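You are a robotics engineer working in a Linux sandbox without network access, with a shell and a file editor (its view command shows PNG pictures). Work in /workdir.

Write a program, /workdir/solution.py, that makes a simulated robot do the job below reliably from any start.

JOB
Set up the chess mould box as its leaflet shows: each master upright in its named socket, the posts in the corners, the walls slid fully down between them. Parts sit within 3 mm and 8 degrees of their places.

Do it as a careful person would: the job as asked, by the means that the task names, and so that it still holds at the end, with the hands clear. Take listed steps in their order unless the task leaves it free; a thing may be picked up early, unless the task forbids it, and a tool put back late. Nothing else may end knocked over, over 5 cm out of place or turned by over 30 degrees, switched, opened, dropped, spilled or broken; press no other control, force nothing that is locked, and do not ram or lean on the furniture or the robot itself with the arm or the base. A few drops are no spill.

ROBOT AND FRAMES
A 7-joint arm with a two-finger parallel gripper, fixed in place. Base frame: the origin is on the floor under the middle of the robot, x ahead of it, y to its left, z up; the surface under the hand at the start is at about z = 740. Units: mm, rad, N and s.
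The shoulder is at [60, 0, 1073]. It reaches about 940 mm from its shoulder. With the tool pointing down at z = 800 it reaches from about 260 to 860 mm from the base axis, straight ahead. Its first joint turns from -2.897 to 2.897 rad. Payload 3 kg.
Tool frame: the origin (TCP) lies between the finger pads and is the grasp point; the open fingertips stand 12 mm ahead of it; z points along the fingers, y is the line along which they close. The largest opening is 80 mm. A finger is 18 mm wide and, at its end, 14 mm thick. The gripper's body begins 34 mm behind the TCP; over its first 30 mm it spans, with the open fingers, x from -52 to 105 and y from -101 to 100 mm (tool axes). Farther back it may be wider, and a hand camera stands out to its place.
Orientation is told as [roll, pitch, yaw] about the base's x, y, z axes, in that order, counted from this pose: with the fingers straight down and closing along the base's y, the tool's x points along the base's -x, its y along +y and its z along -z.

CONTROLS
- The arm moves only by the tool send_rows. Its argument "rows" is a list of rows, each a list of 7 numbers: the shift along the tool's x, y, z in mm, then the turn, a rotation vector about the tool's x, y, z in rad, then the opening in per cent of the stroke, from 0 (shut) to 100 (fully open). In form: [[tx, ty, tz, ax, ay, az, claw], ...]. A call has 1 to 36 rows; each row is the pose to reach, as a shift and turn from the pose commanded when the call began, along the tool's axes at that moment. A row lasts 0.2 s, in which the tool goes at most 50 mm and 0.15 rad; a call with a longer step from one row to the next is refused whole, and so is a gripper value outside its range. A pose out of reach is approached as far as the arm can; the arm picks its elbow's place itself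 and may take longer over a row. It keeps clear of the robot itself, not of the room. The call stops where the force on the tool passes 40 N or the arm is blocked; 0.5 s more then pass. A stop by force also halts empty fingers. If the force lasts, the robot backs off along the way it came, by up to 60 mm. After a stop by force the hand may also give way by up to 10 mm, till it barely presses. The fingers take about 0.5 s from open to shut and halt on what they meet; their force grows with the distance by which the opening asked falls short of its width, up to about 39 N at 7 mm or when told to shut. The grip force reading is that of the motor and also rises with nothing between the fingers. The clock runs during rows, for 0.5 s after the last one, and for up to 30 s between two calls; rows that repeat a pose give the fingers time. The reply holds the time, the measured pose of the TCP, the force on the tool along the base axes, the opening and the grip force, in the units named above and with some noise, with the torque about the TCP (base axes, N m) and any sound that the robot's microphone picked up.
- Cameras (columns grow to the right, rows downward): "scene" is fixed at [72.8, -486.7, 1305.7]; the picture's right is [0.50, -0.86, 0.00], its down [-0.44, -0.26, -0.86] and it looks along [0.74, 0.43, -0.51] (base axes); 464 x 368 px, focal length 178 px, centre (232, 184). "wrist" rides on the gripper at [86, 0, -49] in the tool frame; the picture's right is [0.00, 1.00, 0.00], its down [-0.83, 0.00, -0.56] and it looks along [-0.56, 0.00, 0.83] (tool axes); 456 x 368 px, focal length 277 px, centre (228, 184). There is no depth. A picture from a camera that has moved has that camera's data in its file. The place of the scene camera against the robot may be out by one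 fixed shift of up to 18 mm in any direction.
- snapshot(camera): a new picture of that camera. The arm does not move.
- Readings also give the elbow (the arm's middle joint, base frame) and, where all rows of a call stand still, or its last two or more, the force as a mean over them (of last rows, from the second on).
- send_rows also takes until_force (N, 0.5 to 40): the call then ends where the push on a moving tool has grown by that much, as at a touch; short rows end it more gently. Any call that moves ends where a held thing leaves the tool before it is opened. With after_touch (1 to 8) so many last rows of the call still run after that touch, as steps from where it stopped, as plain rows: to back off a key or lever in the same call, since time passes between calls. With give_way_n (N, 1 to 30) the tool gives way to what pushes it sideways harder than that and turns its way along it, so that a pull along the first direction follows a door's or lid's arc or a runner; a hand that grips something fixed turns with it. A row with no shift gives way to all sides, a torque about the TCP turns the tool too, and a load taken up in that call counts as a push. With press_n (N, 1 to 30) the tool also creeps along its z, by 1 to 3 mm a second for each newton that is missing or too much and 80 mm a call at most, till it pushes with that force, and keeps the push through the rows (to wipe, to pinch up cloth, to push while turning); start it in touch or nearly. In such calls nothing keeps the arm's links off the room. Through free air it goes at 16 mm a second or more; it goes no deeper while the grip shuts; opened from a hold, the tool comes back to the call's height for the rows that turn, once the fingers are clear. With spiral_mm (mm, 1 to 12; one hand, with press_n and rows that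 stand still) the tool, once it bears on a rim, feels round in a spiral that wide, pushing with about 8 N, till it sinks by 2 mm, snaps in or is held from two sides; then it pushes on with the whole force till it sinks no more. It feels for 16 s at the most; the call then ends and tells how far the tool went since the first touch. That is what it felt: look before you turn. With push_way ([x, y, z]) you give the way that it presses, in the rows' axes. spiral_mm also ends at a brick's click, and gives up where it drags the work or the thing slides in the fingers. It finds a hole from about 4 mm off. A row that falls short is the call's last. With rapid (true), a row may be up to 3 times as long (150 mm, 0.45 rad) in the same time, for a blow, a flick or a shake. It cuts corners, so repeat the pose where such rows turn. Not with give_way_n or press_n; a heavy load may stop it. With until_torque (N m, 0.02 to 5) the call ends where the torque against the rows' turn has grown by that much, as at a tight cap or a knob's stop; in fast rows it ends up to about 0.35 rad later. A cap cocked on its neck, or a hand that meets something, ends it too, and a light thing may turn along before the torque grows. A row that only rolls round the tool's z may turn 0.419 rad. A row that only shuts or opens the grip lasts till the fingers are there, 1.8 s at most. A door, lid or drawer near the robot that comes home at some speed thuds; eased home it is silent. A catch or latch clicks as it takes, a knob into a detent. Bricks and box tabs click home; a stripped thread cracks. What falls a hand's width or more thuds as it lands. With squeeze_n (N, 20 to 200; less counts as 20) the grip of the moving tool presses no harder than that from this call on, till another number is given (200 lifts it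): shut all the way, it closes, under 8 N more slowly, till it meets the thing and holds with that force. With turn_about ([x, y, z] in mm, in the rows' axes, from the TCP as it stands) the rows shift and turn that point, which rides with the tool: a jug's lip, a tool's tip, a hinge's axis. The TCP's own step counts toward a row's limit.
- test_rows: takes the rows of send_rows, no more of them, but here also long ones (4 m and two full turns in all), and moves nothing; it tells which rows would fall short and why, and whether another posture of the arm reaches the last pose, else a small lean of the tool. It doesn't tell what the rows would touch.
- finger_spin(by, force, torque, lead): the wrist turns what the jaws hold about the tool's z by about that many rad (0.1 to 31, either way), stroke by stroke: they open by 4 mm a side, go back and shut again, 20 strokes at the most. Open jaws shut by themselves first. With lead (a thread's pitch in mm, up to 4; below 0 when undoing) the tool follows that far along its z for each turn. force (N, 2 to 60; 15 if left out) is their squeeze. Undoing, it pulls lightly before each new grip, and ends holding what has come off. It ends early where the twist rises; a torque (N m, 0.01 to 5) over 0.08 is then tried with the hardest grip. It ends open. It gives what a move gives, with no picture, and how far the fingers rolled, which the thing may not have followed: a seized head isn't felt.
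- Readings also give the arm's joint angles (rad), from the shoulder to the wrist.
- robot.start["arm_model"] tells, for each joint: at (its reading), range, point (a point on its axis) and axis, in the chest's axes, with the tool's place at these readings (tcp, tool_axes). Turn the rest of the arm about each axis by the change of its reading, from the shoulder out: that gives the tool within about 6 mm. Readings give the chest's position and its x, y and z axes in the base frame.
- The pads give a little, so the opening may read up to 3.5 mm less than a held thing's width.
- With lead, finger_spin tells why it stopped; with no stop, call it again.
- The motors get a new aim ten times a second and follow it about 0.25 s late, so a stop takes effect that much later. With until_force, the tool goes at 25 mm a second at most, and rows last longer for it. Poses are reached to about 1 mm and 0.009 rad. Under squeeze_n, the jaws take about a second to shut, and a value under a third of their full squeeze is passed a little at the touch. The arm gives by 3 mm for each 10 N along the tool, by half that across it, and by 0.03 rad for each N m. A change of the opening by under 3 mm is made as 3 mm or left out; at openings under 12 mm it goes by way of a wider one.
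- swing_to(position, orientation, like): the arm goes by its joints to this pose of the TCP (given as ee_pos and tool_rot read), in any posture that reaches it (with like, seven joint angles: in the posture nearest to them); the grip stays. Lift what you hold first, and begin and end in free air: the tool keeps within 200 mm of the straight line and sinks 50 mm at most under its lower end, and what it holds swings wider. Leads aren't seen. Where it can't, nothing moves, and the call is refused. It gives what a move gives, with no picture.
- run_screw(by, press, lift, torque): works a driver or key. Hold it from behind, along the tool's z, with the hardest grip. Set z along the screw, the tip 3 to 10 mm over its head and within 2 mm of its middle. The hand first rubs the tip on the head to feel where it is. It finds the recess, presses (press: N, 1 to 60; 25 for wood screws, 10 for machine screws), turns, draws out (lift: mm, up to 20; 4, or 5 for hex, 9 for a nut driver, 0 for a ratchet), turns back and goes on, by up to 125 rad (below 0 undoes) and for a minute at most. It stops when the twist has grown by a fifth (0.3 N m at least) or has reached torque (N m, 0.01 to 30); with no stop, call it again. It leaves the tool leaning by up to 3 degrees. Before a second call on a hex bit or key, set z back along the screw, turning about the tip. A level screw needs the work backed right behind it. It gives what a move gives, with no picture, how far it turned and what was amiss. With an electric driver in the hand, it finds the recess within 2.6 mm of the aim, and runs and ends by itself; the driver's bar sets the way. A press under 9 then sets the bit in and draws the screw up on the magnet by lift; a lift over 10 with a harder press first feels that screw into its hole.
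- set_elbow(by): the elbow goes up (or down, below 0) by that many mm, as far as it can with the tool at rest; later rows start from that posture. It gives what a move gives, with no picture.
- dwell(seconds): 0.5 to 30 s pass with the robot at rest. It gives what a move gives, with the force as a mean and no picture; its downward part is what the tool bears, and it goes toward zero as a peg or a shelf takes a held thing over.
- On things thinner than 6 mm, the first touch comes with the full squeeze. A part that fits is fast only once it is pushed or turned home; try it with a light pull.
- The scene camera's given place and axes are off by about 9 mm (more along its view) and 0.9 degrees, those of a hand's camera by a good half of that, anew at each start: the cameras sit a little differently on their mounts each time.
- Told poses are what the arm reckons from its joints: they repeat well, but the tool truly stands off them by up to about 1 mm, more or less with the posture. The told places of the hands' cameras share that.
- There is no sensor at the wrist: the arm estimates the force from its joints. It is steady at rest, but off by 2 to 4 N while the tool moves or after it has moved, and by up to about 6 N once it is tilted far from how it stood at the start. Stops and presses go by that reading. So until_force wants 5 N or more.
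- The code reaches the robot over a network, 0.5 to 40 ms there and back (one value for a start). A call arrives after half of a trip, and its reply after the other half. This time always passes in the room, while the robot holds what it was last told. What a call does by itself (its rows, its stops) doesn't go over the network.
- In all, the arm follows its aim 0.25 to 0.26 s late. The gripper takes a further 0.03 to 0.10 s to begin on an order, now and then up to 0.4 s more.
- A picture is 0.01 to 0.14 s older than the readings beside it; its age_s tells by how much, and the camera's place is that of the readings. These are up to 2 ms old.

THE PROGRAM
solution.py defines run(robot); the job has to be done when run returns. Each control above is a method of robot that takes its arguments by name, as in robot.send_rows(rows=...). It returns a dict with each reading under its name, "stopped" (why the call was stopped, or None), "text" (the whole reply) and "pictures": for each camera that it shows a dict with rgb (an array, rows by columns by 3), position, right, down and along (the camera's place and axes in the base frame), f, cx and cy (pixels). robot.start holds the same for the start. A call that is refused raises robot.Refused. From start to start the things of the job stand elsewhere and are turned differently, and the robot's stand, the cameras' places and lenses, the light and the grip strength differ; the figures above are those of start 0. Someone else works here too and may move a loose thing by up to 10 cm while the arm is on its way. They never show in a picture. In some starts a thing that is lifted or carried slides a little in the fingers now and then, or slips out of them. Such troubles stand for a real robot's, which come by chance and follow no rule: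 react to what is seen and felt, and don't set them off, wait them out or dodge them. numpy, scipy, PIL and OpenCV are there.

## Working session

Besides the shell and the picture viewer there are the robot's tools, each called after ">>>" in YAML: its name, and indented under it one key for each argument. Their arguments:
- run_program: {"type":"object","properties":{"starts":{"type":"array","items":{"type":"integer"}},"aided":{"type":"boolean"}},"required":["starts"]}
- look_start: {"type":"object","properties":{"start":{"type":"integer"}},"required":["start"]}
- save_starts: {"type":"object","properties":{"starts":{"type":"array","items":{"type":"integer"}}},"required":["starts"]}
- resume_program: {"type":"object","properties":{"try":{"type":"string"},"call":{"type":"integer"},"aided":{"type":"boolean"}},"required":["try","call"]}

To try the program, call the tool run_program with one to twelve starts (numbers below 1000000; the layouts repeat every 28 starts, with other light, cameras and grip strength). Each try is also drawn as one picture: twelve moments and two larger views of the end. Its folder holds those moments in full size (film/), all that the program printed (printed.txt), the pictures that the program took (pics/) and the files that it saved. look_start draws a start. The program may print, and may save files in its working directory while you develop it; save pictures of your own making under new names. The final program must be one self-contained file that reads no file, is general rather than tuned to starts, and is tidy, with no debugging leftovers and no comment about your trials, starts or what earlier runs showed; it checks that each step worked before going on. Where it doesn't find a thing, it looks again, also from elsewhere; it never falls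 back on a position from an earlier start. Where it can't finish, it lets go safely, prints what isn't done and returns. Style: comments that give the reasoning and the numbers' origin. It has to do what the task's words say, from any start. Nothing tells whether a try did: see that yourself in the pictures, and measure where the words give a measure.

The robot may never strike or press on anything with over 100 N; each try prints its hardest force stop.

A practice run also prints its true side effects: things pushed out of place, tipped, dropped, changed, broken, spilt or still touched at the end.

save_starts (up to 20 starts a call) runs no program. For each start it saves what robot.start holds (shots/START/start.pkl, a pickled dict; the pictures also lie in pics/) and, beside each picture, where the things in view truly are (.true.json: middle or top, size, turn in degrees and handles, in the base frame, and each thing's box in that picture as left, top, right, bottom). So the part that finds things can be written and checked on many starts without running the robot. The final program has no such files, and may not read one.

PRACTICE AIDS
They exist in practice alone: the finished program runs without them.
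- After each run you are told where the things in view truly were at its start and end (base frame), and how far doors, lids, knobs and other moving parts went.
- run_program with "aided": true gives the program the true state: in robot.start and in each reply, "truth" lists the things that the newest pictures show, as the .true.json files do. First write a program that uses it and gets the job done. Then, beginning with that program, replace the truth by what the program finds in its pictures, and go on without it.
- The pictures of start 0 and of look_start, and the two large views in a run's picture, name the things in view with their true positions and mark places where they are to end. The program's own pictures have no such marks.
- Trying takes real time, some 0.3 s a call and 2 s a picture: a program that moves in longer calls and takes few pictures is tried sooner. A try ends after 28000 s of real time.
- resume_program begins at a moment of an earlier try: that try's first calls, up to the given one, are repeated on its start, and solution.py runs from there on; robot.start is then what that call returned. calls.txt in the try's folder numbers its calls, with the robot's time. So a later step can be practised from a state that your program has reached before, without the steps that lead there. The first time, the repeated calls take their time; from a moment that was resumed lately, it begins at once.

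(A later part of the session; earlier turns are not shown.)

```bash
cd /workdir && ls && wc -l src/*.py && cat build.sh debug.py
```

```text
__pycache__
aided.py
aided2.py
an1.py
an2.py
build.sh
cal.pkl
cal5.npy
col.pkl
collect.py
debug.py
dev.py
e.py
ed.py
geo.py
ik.py
lg.sh
lib0.py
lib1.py
mkres.py
pics
plan0.py
q.py
q2.py
res.py
runs
s1.py
sc.sh
scen.py
sheet.py
shots
sl.sh
solution.py
src
src_018
src_024
start0
summ.py
summ.txt
summ2.py
t1.py
t2.py
t2lib.py
t3.py
t4.py
t5.py
t6.py
t7.py
t8.py
t9.py
ta.py
tb.py
tc.py
v
x1.py
x2.py
  153 src/10_shapes.py
  258 src/20_vision.py
  183 src/25_search.py
  132 src/30_arm.py
  130 src/40_plan.py
  296 src/50_kit.py
  561 src/60_job.py
 1713 total
#!/bin/bash
# ./build.sh [extra files]: final = src only; practice = src + debug.py
cd /workdir; cat src/[1-8]*.py "$@" > solution.py; python3 -m py_compile solution.py


# ---- practice harness (never part of the final program)
import builtins, pickle, time, traceback, os
_T0=time.time(); _LIMIT=2400
_log=open('log.txt','w'); _S={'n':0,'calls':0,'truth':None,'t':0}
def print(*a,**k): builtins.print('[%d c%d p%d]'%(_S['t'],_S['calls'],_S['n']),*a,**k,file=_log,flush=True)
np.set_printoptions(suppress=True,precision=1,linewidth=170)
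class _Robot:
    def __init__(s,r): s.r=r; s.start=r.start; s.Refused=r.Refused
    def __getattr__(s,name):
        def call(**k):
            if time.time()-_T0>_LIMIT: raise s.Refused('practice time limit')
            l=getattr(s.r,name)(**k); _S['calls']+=1; _S['t']=l.get('time_s',_S['t'])
            if name=='snapshot': _S['n']+=1; _S['truth']=l.get('truth'); _S['pic']=l['pictures']
            else:
                _S['last']=l; q=l.get('joint angles')
                if q and (abs(q[4])>1.7 or q[5]<0.08): print('      WRIST',q)
                if l.get('stopped'): print('      stop:',l['stopped'][:(400 if 'limit' in l['stopped'] else 75)],l['contact_force'],l['opening'])
            return l
        return call
def _fmt(p): return '%s y%.1f t%.1f'%(p.p,heading(p.R[:,0]),p.tilt) if p else 'None'
def _true(kind,pose):
    if not _S['truth']: return ''
    arm=_S['job'].arm; c=pose([0,0,HEIGHT[kind]/2]); T=[t for t in _S['truth'] if kind in t['name']]
    if not T: return ' (unlisted)'
    t=min(T,key=lambda t:np.linalg.norm(arm.frame(t['centre'])-c))
    return ' (true-est %s y%d t%s)'%(arm.frame(t['centre'])-c,(t['yaw']+heading(arm.frame.R[:,0])+(0 if kind in WALLS else 90)-heading(pose.R[:,0])+180)%360-180,t['tilt'])
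_look=Kit.look
def look(self):
    v=_look(self); j=_S['job']; P=lambda p:p and (p.p,p.R)
    pickle.dump(dict(pic=_S['pic']['wrist'],frame=P(self.arm.frame),corr=P(self.arm.correction),opening=self.arm.opening,grey=self.palette and self.palette.grey,base=P(self.base),
        parts=[(p.kind,P(p.pose)) for p in self.parts],held=j.part and self.parts.index(j.part),hold=P(j.hold),truth=_S['truth'],aim=P(self.arm.tool),calls=_S['calls']),open('p%03d.pkl'%_S['n'],'wb'))
    return v
Kit.look=look
_fit=fit
def fit(kind,pose,views,*a,**k):
    r=_fit(kind,pose,views,*a,**k); _S['fit']=(kind,pose,r); return r
def _wrap(cls,name,before=None,after=None):
    f=getattr(cls,name)
    def g(self,*a,**k):
        if before: before(self,*a,**k)
        r=f(self,*a,**k)
        if after: after(self,r,*a,**k)
        return r
    setattr(cls,name,g)
def _lastfit():
    k,p0,(p,q)=_S['fit']; return 'q%.2f d%s'%(q,p.p-p0.p)
_wrap(Job,'pick',lambda s,p,g:print('PICK',p.kind,_fmt(p.pose)),lambda s,r,p,g:print('   gripped',s.arm.opening,'yaw %.0f tilt %.0f'%(s.arm.yaw(s.arm.tool),180-s.arm.tool.tilt),_lastfit(),_true(p.kind,p.pose)))
_wrap(Job,'check_hold',None,lambda s,r:print('   hold',bool(r),_lastfit(),'at',s.part.pose.p.round(),_true(s.part.kind,s.part.pose)))
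_wrap(Job,'lower',None,lambda s,r,*a:print('   lower left %.1f'%r))
_wrap(Job,'finish',None,lambda s,r,t:print('   DONE',bool(s.kit.placed(_S['fit'][0],t)),_S['fit'][0],_lastfit(),_true(_S['fit'][0],_S['fit'][2][0])))
_wrap(Kit,'read_cross',None,lambda s,r,p:print('   cross',_fmt(p.pose),_true('king',p.pose)))
_wrap(Job,'drag',lambda s,p:print('DRAG',p.kind,_fmt(p.pose)))
_wrap(Job,'leaning_place',None,lambda s,r,g:print('   lean',_fmt(r[0]),'tool yaw %.0f tilt %.0f'%(s.arm.yaw(r[0]*s.hold.inv()),180-(r[0]*s.hold.inv()).tilt)))
_wrap(Job,'set_down',lambda s,g,keep:print('SETDOWN',_fmt(s.part.pose)))
_wrap(Job,'resting_place',None,lambda s,r,g:print('   spot',_fmt(r),'tool yaw %.0f tilt %.0f'%(s.arm.yaw(r*s.hold.inv()),180-(r*s.hold.inv()).tilt)))
_wrap(Kit,'check_base',None,lambda s,r,*a:print('   base',_lastfit(),_fmt(s.base)))
_wrap(Kit,'calibrate',None,lambda s,r:print('calibrated',r,_fmt(s.arm.frame.inv()),s.arm.correction.p))
_wrap(Kit,'seek',None,lambda s,r,p,*a:print('   seek',p.kind,_fmt(p.pose),_true(p.kind,p.pose) if p.pose else ''))
_wrap(Kit,'survey',lambda s,a,*k:print('SURVEY',np.round(a)))
_init=Job.__init__
def init(self,robot): _init(self,robot); _S['job']=self
Job.__init__=init
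_run=run
def run(robot):
    t=time.time()
    try: _run(_Robot(robot))
    except Exception: print(traceback.format_exc()); raise
    print('real %.0f s, cpu %.0f s'%(time.time()-t,time.process_time()))
    for p in _S['job'].kit.parts: print('END',p.kind,_fmt(p.pose))
```

```bash
cd /workdir && cat src/10_shapes.py src/20_vision.py
```

```text
"""Sets up the chess mould box: masters into their sockets, then the posts, then the walls.

The program keeps a model of the parts board and fits it to the hand camera's pictures.
Every part is looked for, gripped, checked in the hand, carried low round whatever stands
on the board, seated by feel and checked again. Units are mm, N and degrees.

Unless said otherwise, places are in the board's frame: the origin is the middle of the
mould base's top face, x points away from the robot, y to the left and z up.
"""
import functools
import itertools
import re
import typing

import cv2
import numpy as np
from scipy import ndimage, sparse
from scipy.sparse.csgraph import dijkstra
from scipy.spatial.transform import Rotation

# ---------------------------------------------------------------------------- geometry

UP = np.array([0.0, 0.0, 1.0])


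def turn(axis, degrees):
    return Rotation.from_euler(axis, degrees, degrees=True).as_matrix()


def unit(v):
    return v / np.maximum(np.linalg.norm(v, axis=-1, keepdims=True), 1e-9)


def angle(a, b):
    """The angle between two orientations."""
    return np.degrees(Rotation.from_matrix(a.T @ b).magnitude())


def heading(v):
    return np.degrees(np.arctan2(v[1], v[0]))


def wrapped(degrees, middle):
    return middle + (degrees - middle + 180) % 360 - 180


def down(yaw=0.0, lean=0.0):
    """The tool pointing down; a positive lean tips the fingers away from the camera."""
    return turn('z', yaw) @ turn('y', -lean) @ np.diag([-1.0, 1.0, -1.0])


class Pose:
    """A rigid placement. Calling it maps points out of its own frame."""

    def __init__(self, p=(0, 0, 0), R=np.eye(3)):
        self.p, self.R = np.array(p, float), np.array(R, float)

    def __call__(self, points):
        return np.asarray(points, float) @ self.R.T + self.p

    def __mul__(self, other):
        return Pose(self(other.p), self.R @ other.R)

    def inv(self):
        return Pose(-self.R.T @ self.p, self.R.T)

    def shifted(self, by):
        return Pose(self.p + by, self.R)

    def nudged(self, twist, about):
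        """Shifted by twist[:3] and turned by the rotation vector twist[3:] about a point."""
        R = Rotation.from_rotvec(twist[3:]).as_matrix()
        return Pose(about + R @ (self.p - about) + twist[:3], R @ self.R)

    @property
    def tilt(self):
        return np.degrees(np.arccos(np.clip(self.R[2, 2], -1, 1)))


def spun(pose, degrees):
    return pose * Pose(R=turn('z', degrees))


# ----------------------------------------------------------------------------- the kit
# The kit's sizes were measured in close-up pictures of it. Where it and its parts stand
# is found anew every time.

TABLE_Z, BOARD_Z, CLEAT_Z, SOCKET_Z, HOLE_Z, POST_TOP_Z = -25.0, -16.0, -4.0, -5.0, -12.0, 76.0
BOARD_X, BOARD_Y = (-130.0, 180.0), (-380.0, 380.0)
BASE_X, BASE_Y = 76.0, 102.0                # half sizes
POST_X, POST_Y = 56.0, 82.0                 # the middles of the corner holes
RACKS_Y = (-160.0, -215.0, -270.0, -325.0)
BENCH_X = -400.0                            # the table's front edge
LEAFLET_X = 188.0                           # the leaflet stands behind the board and leans back
# The sockets as the base's lettering names them, in the order of the leaflet's steps.
SOCKETS = {'queen': (23, -46), 'king': (23, 0), 'bishop': (23, 46),
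           'knight': (-21, -46), 'pawn': (-21, 0), 'rook': (-21, 46)}
WALLS = ('long', 'short')


def ground(x, y):
    """The height of the table, the board or the base at these places."""
    on_board = (x > BOARD_X[0]) & (x < BOARD_X[1]) & (abs(y) < BOARD_Y[1])
    return np.where((abs(x) < BASE_X) & (abs(y) < BASE_Y), 0.0, np.where(on_board, BOARD_Z, TABLE_Z))


def box(x, y, z):
    return np.array([(a, b, c) for a in x for b in y for c in z], float)


def lathe(foot, *upper):
    """A turned piece from (radius, height) pairs; all masters have the same kind of foot."""
    profile = [(foot - 1, 0), (foot, 1), (foot, 6.7), (0.82 * foot, 10), (0.6 * foot, 13), *upper]
    a = np.linspace(0, 2 * np.pi, 40, endpoint=False)
    rings = [np.c_[r * np.cos(a), r * np.sin(a), np.full(len(a), z)] for r, z in profile]
    return [np.vstack(rings[:4])] + [np.vstack(pair) for pair in zip(rings[3:], rings[4:])]


def slab(half, *outline):
    return np.array([(x, y, z) for x in (-half, half) for y, z in outline], float)


# Each part is a list of convex pieces, with the origin under the middle of its foot.
CROSS = [box((-1.5, 1.5), (-1.5, 1.5), (56.7, 67.5)), box((-1.5, 1.5), (-4.7, 4.7), (61, 64))]
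SHAPES = {
    'king': lathe(16, (6, 40), (10.6, 40.3), (10.6, 42.3), (6.2, 43.5), (9.6, 54.7), (1.6, 57)) + CROSS,
    'queen': lathe(15, (5.4, 38.5), (9.9, 39), (9.9, 41), (6, 42), (9, 54), (8.6, 55.5), (2, 57),
                   (1.5, 60)),
    'bishop': lathe(13.5, (5.2, 31), (8.7, 31.3), (8.7, 33.5), (4.5, 34.5), (7, 41), (2, 50), (1.8, 53)),
    'rook': lathe(13, (7.8, 31), (10.2, 34), (10.2, 44.5)),
    'pawn': lathe(11.5, (4.6, 23), (7.8, 24), (7.8, 26), (4.2, 26.9), (6.2, 29.3), (6.9, 32.3),
                  (6.2, 35.3), (3.8, 38.1), (0.5, 39.2)),
    'knight': lathe(14, (8.8, 15.5))
    + [slab(5, (6, 16), (5, 27), (2, 33), (-7, 40), (-9.5, 27), (-8, 16)),
       slab(5, (2, 33), (10, 32), (11, 37), (2, 46), (-3, 46), (-7, 40)),
       slab(4.5, (1.5, 46), (-0.5, 50), (-2.5, 46))],
    'post': [np.vstack([box((3, 10), (3, 10), (0, 86.6)), box((4.2, 8.8), (4.2, 8.8), (88,))]) * [a, b, 1]
             for a in (-1, 1) for b in (-1, 1)] + [box((-5, 5), (-5, 5), (0, 88))],
    'long': [box((-76.5, 76.5), (-2.5, 2.5), (0, 78))],
    'short': [box((-50.5, 50.5), (-2.5, 2.5), (0, 78))],
}
CORNERS = {kind: np.vstack(pieces) for kind, pieces in SHAPES.items()}
HEIGHT = {kind: points[:, 2].max() for kind, points in CORNERS.items()}


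def blocks(points):
    """The box round these points, cut so small that one depth will do for each piece."""
    cuts = [np.linspace(a, b, int((b - a) / 26) + 2) for a, b in zip(points.min(0), points.max(0))]
    return [box(*spans) for spans in itertools.product(*(zip(cut, cut[1:]) for cut in cuts))]


# The parts as things that hide others or stand in the way.
SOLIDS = {kind: SHAPES[kind] if kind in SOCKETS else blocks(CORNERS[kind]) for kind in SHAPES}


# ------------------------------------------------------------------------------ seeing

# Where the hand camera is said to sit in the tool's frame (from the robot's data sheet).
MOUNT = Pose([86.0, 0.0, -49.3], turn('y', -34.216) @ turn('z', 90))


def fingers(opening):
    """Both fingers as convex pieces in the tool's frame: the pad and the slanted link above it."""
    pad = box((-9, 9), (0, 14), (-10, 12))
    link = np.vstack([box((-9, 9), (1, 14), (-9,)), box((-12, 12), (18, 42), (-40,))])
    return [(piece + [0, opening / 2, 0]) * [1, side, 1] for piece in (pad, link) for side in (1, -1)]


class View:
    """A picture with its camera. `frame` maps the robot's frame to the one that is worked in."""

    def __init__(self, picture, frame=Pose(), correction=Pose(), opening=None):
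        u, _, v = np.linalg.svd(np.array([picture['right'], picture['down'], picture['along']]).T)
        self.told = frame * Pose(picture['position'], u @ v)
        self.camera = self.told * correction
        self.tool = self.told * MOUNT.inv()
        self.f, self.centre = picture['f'], np.array([picture['cx'], picture['cy']]) - 0.5
        self.rgb = np.asarray(picture['rgb'], np.float32)
        self.hand = [] if opening is None else [self.tool(piece) for piece in fingers(opening)]
        self.looks_like = {}

    def project(self, points, camera=None):
        camera = camera or self.camera
        local = (points - camera.p) @ camera.R
        return local[..., :2] / np.maximum(local[..., 2:], 1.0) * self.f + self.centre

    def depth(self, points):
        return (points - self.camera.p) @ self.camera.R[:, 2]

    def nearest(self, pieces):
        """For each pixel, how near the hand or one of these convex pieces comes to the camera."""
        image = np.full(self.rgb.shape[:2], 1e4, np.float32)
        for piece in sorted(self.hand + pieces, key=lambda piece: -self.depth(piece).mean()):
            if self.depth(piece).min() > 5:
                hull = cv2.convexHull(np.rint(self.project(piece)).astype(np.int32))
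                cv2.fillConvexPoly(image, hull, float(self.depth(piece).mean()))
        image = cv2.erode(image, np.ones((5, 5)))
        image[:3] = image[-3:] = image[:, :3] = image[:, -3:] = 0
        return image


def sample(image, uv):
    """The image's values at these pixel positions; zero outside."""
    shape = uv.shape[:-1]
    flat = np.asarray(uv, np.float32).reshape(-1, 2)
    rows = np.resize(flat, (len(flat) // 1024 + 1, 1024, 2))
    values = cv2.remap(image, rows, None, cv2.INTER_LINEAR)
    return values.reshape(-1, *image.shape[2:])[:len(flat)].reshape(*shape, *image.shape[2:])


def along_edges(view, starts, ends, spacing):
    """Points about `spacing` pixels apart on these lines, with the lines' normals in the picture."""
    step = view.project(ends) - view.project(starts)
    length = np.minimum(np.linalg.norm(step, axis=1), 600)
    total = np.cumsum(length)
    ticks = np.arange(spacing / 2, total[-1], spacing)
    k = np.searchsorted(total, ticks)
    left = (total[k] - ticks) / length[k]
    before, after = (1 - left) * view.depth(starts)[k].clip(5), left * view.depth(ends)[k].clip(5)
    part = before / (before + after)            # evenly spaced in the picture, not in the room
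    return starts[k] + part[:, None] * (ends - starts)[k], unit(step[k])[:, ::-1] * [1, -1], k


def outline(view, pieces, spacing):
    """Points on the silhouette of these convex pieces, and its outward normals in the picture."""
    flat = [view.project(piece).astype(np.float32) for piece in pieces]
    hulls = [cv2.convexHull(uv, returnPoints=False)[:, 0] for uv in flat]
    starts = np.vstack([piece[hull] for piece, hull in zip(pieces, hulls)])
    ends = np.vstack([piece[np.roll(hull, -1)] for piece, hull in zip(pieces, hulls)])
    points, normals, _ = along_edges(view, starts, ends, spacing)
    beyond = view.project(points) + 0.4 * normals
    free = np.ones(len(points), bool)
    for uv, hull in zip(flat, hulls):
        a = uv[hull]
        out = (np.roll(a, -1, 0) - a)[:, ::-1] * [1, -1]
        free &= (beyond @ out.T > (a * out).sum(1)).any(1)
    return points[free], normals[free]


def rectangle(x, y, half_x, half_y, z):
    return np.array([(x + a * half_x, y + b * half_y, z) for a, b in ((1, 1), (1, -1), (-1, -1), (-1, 1))])


# The base's rim, its four holes and its yellow label, which is the only one brighter inside.
BASE_MARKS = np.array([rectangle(0, 0, BASE_X, BASE_Y, 0)]
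                      + [rectangle(a * POST_X, b * POST_Y, 10.4, 10.4, 0) for a in (1, -1) for b in (1, -1)]
                      + [rectangle(-68, 0, 5.1, 30.1, 0.9)])


def base_marks(view, pose):
    """The base's edges; their normals point from dark to bright."""
    starts, ends = pose(BASE_MARKS.reshape(-1, 3)), pose(np.roll(BASE_MARKS, -1, 1).reshape(-1, 3))
    points, normals, k = along_edges(view, starts, ends, 4.0)
    facing = (np.cross(UP, ends - starts)[k] * (view.camera.p - points)).sum(1) > 0
    keep = ~((k < 4) & facing)          # where the side shows, the rim is dark on dark
    normals[k >= 20] *= -1
    return points[keep], normals[keep]


# On one face of a post: the two lips of its slot and the two halves of its top edge.
CREASES = np.array([[(10, side * 3, 86.6), end] for side in (1, -1) for end in ((10, side * 3, 12), (10, side * 10, 86.6))])


def marks(view, kind, pose):
    """Points on the edges that the thing should show, with their normals in the picture."""
    if kind == 'base':
        return base_marks(view, pose)
    pieces = [pose(piece) for piece in SHAPES[kind]]
    for piece in pieces:                # what is sunk into the base does not show
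        piece[:, 2] = np.maximum(piece[:, 2], ground(*pose.p[:2]) if pose.tilt < 10 else TABLE_Z)
    found = [outline(view, pieces, 3.0)]
    for face in (spun(pose, spin) for spin in (0, 90, 180, 270) if kind == 'post'):
        if unit(view.camera.p - face([10, 0, 44])) @ face.R[:, 0] > 0.25:
            found.append(along_edges(view, face(CREASES[:, 0]), face(CREASES[:, 1]), 4.0)[:2])
    return map(np.vstack, zip(*found))


def nearest_edges(view, uv, normals, window, kind):
    """Offsets along the normals to the likeliest edge within the window, and how clear it is."""
    s = np.arange(-window - 3, window + 3.1, 0.5)
    line = uv[:, None] + normals[:, None] * s[:, None]
    aside = normals[:, None, ::-1] * [1, -1]
    colours = (sample(view.rgb, line - aside) + sample(view.rgb, line) + sample(view.rgb, line + aside)) / 3
    slope = 2 * ndimage.gaussian_filter1d(colours, 1.3, axis=1, order=1)
    if kind == 'base':
        strength = np.maximum(slope.mean(2), 0)
        warm = np.log((colours[..., 0] + 5) / (colours[..., 2] + 5))     # wood is warm even in shadow
        fitting = np.clip((0.42 - np.roll(warm, 5, 1)) / 0.2, 0.03, 1)
    else:
        strength, fitting = np.sqrt((slope ** 2).mean(2)), 0.7
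        if kind != 'post':              # close up, a post mirrors the wood, so its colour tells nothing
            like = sample(view.looks_like[kind], line)
            fitting = np.clip(0.3 + np.roll(like, 4, 1) - 0.8 * np.roll(like, -4, 1), 0.03, 1)
    peak = (strength >= np.roll(strength, 1, 1)) & (strength > np.roll(strength, -1, 1)) & (abs(s) <= window)
    merit = peak * fitting * strength ** 2 / (strength ** 2 + 25)
    i = (merit * np.exp(-0.5 * (s / window) ** 2)).argmax(1).clip(1, len(s) - 2)
    a, b, c = (strength[np.arange(len(i)), i + d] for d in (-1, 0, 1))
    offset = s[i] + 0.25 * np.clip((a - c) / np.minimum(a - 2 * b + c, -1e-6), -2, 2)
    return offset, merit[np.arange(len(i)), i]


def match_edges(view, kind, pose, window, nearest):
    """The visible model points, their normals, the edges found for them and those edges' merits."""
    points, normals = marks(view, kind, pose)
    uv = view.project(points)
    seen = (view.depth(points) > 5) & (sample(nearest, uv) > view.depth(points) - 3)
    offset, merit = nearest_edges(view, uv[seen], normals[seen], window, kind)
    return pose.inv()(points[seen]), normals[seen], uv[seen] + offset[:, None] * normals[seen], merit


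def solve(misfit, x, weight, scale):
    """Robust least squares; x is in standard deviations, which keeps unseen directions at zero."""
    slopes = np.array([(misfit(x + 1e-3 * e) - misfit(x)) / 1e-3 for e in np.eye(len(x))]).T
    for _ in range(4):
        r = misfit(x)
        w = weight / (1 + (r / scale) ** 2) / scale ** 2
        x = x - np.linalg.solve(slopes.T * w @ slopes + np.eye(len(x)), slopes.T * w @ r + x)
    return x


# Ways in which a fit may move a thing: twists (shift, rotation vector), each one standard deviation long.
def ways(shift, rotation, axes=np.eye(3)):
    twists = np.zeros((6, 6))
    twists[:3, :3], twists[3:, 3:] = axes * shift, axes * np.radians(rotation)
    return twists[:, twists.any(0)]


def misfits(views, matches, pose, correction=None):
    return np.concatenate([((view.project(pose(points), correction and view.told * correction) - uv) * normals).sum(1)
                           for view, (points, normals, uv, _) in zip(views, matches)])


def agreement(pose, views, matches, window):
    """For each visible point of the model, from 0 to 1: does the picture have the right edge there?"""
    merit = np.concatenate([match[3] for match in matches])
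    return np.exp(-1.33 * (misfits(views, matches, pose) / window) ** 2) * np.minimum(merit / 0.4, 1)


def fit(kind, pose, views, twists, windows=(6, 4, 2, 2), others=(), about=None):
    """Moves the model onto the pictures' edges. Gives its pose and the share of its outline that agrees."""
    about = pose([0, 0, HEIGHT.get(kind, 0) / 2]) if about is None else about
    nearest = [view.nearest(list(others)) for view in views]
    x = np.zeros(twists.shape[1])
    for window in windows:
        matches = [match_edges(view, kind, pose.nudged(twists @ x, about), window, near)
                   for view, near in zip(views, nearest)]
        merit = np.concatenate([match[3] for match in matches])
        if len(merit) < 15:
            return pose, 0.0
        x = solve(lambda x: misfits(views, matches, pose.nudged(twists @ x, about)), x, merit, window / 4)
    pose = pose.nudged(twists @ x, about)
    share = agreement(pose, views, matches, 2).mean()
    if kind not in ('base', 'post'):
        inside = [sample(view.looks_like[kind], uv - 2.5 * normals) for view, (_, normals, uv, _) in zip(views, matches)]
        share *= min(1, 0.2 + 1.5 * np.concatenate(inside).mean())
    return pose, float(share)


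def match_plan(view, guess, yaws, reach, cell, half):
    """Correlates a rough plan of the board with the picture, laid flat. Gives the score and the board."""
    def grid(margin):
        return np.meshgrid(*[np.arange(-h - margin, h + margin + 0.1, cell) for h in half], indexing='ij')

    x, y = grid(0)
    table = (80, 100, 85)
    plan = np.full((*x.shape, 3), table, np.float32)
    plan[(x > BOARD_X[0]) & (x < BOARD_X[1]) & (abs(y) < BOARD_Y[1])] = (210, 175, 125)
    plan[(abs(x) < BASE_X) & (abs(y) < BASE_Y)] = (62, 62, 68)
    plan[(abs(x + 68) < 5) & (abs(y) < 30)] = (200, 160, 50)
    plan[(abs(abs(x) - POST_X) < 10) & (abs(abs(y) - POST_Y) < 10)] = (35, 35, 38)
    plan[(abs(abs(x) - 44) < 3) & (abs((y + 23) % 46 - 23) < 12) & (abs(y) < 69)] = (115, 115, 118)   # lettering
    plan[(abs(x - 10) < 60) & (y < -150) & (y > -335)] = (185, 115, 60)
    x, y = grid(reach)
    results = []
    for yaw in yaws:
        pose = guess * Pose(R=turn('z', yaw))
        uv = view.project(pose(np.dstack([x, y, np.zeros(x.shape)]))).astype(np.float32)
        flat = cv2.remap(view.rgb, uv, None, cv2.INTER_LINEAR, borderValue=table)
        _, score, _, (j, i) = cv2.minMaxLoc(cv2.matchTemplate(flat, plan, cv2.TM_CCOEFF_NORMED))
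        results.append((score, pose * Pose([i * cell - reach, j * cell - reach, 0])))
    return max(results, key=lambda result: result[0])


def calibrate(close_views, all_views, base):
    """The base's pose and the camera's true seat on the hand, from pictures taken all round the base."""
    spread = np.array([20, 20, 8, 1e-3, 1e-3, 0.1, 7, 7, 7, 0.012, 0.012, 0.012])

    def unpack(x):
        return base.nudged((x * spread)[:6], base.p), Pose().nudged((x * spread)[6:], np.zeros(3))

    def adjust(x, views, matches, scale):
        merit = np.concatenate([match[3] for match in matches])
        return solve(lambda x: misfits(views, matches, *unpack(x)), x, merit, scale)

    # Until the seat is known, each picture puts the base somewhere else, so each finds its own edges.
    views, matches = [], []
    for view in close_views:
        _, own = match_plan(view, base, (-3, -1.5, 0, 1.5, 3), 30, 2, (74, 88))
        own, share = fit('base', own, [view], ways([5, 5, 8], [0.6, 0.6, 2]), (9, 6, 4, 2, 2))
        if share > 0.4:
            views.append(view)
            matches.append(match_edges(view, 'base', own, 2, view.nearest([])))
    if len(views) < 3:
        return None
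    x = adjust(adjust(np.zeros(12), views, matches, 20), views, matches, 1)
    for window in (5, 3, 2):
        for view in all_views:
            view.camera = view.told * unpack(x)[1]
        matches = [match_edges(view, 'base', unpack(x)[0], window, view.nearest([])) for view in all_views]
        x = adjust(x, all_views, matches, window / 4)
    return unpack(x)
```

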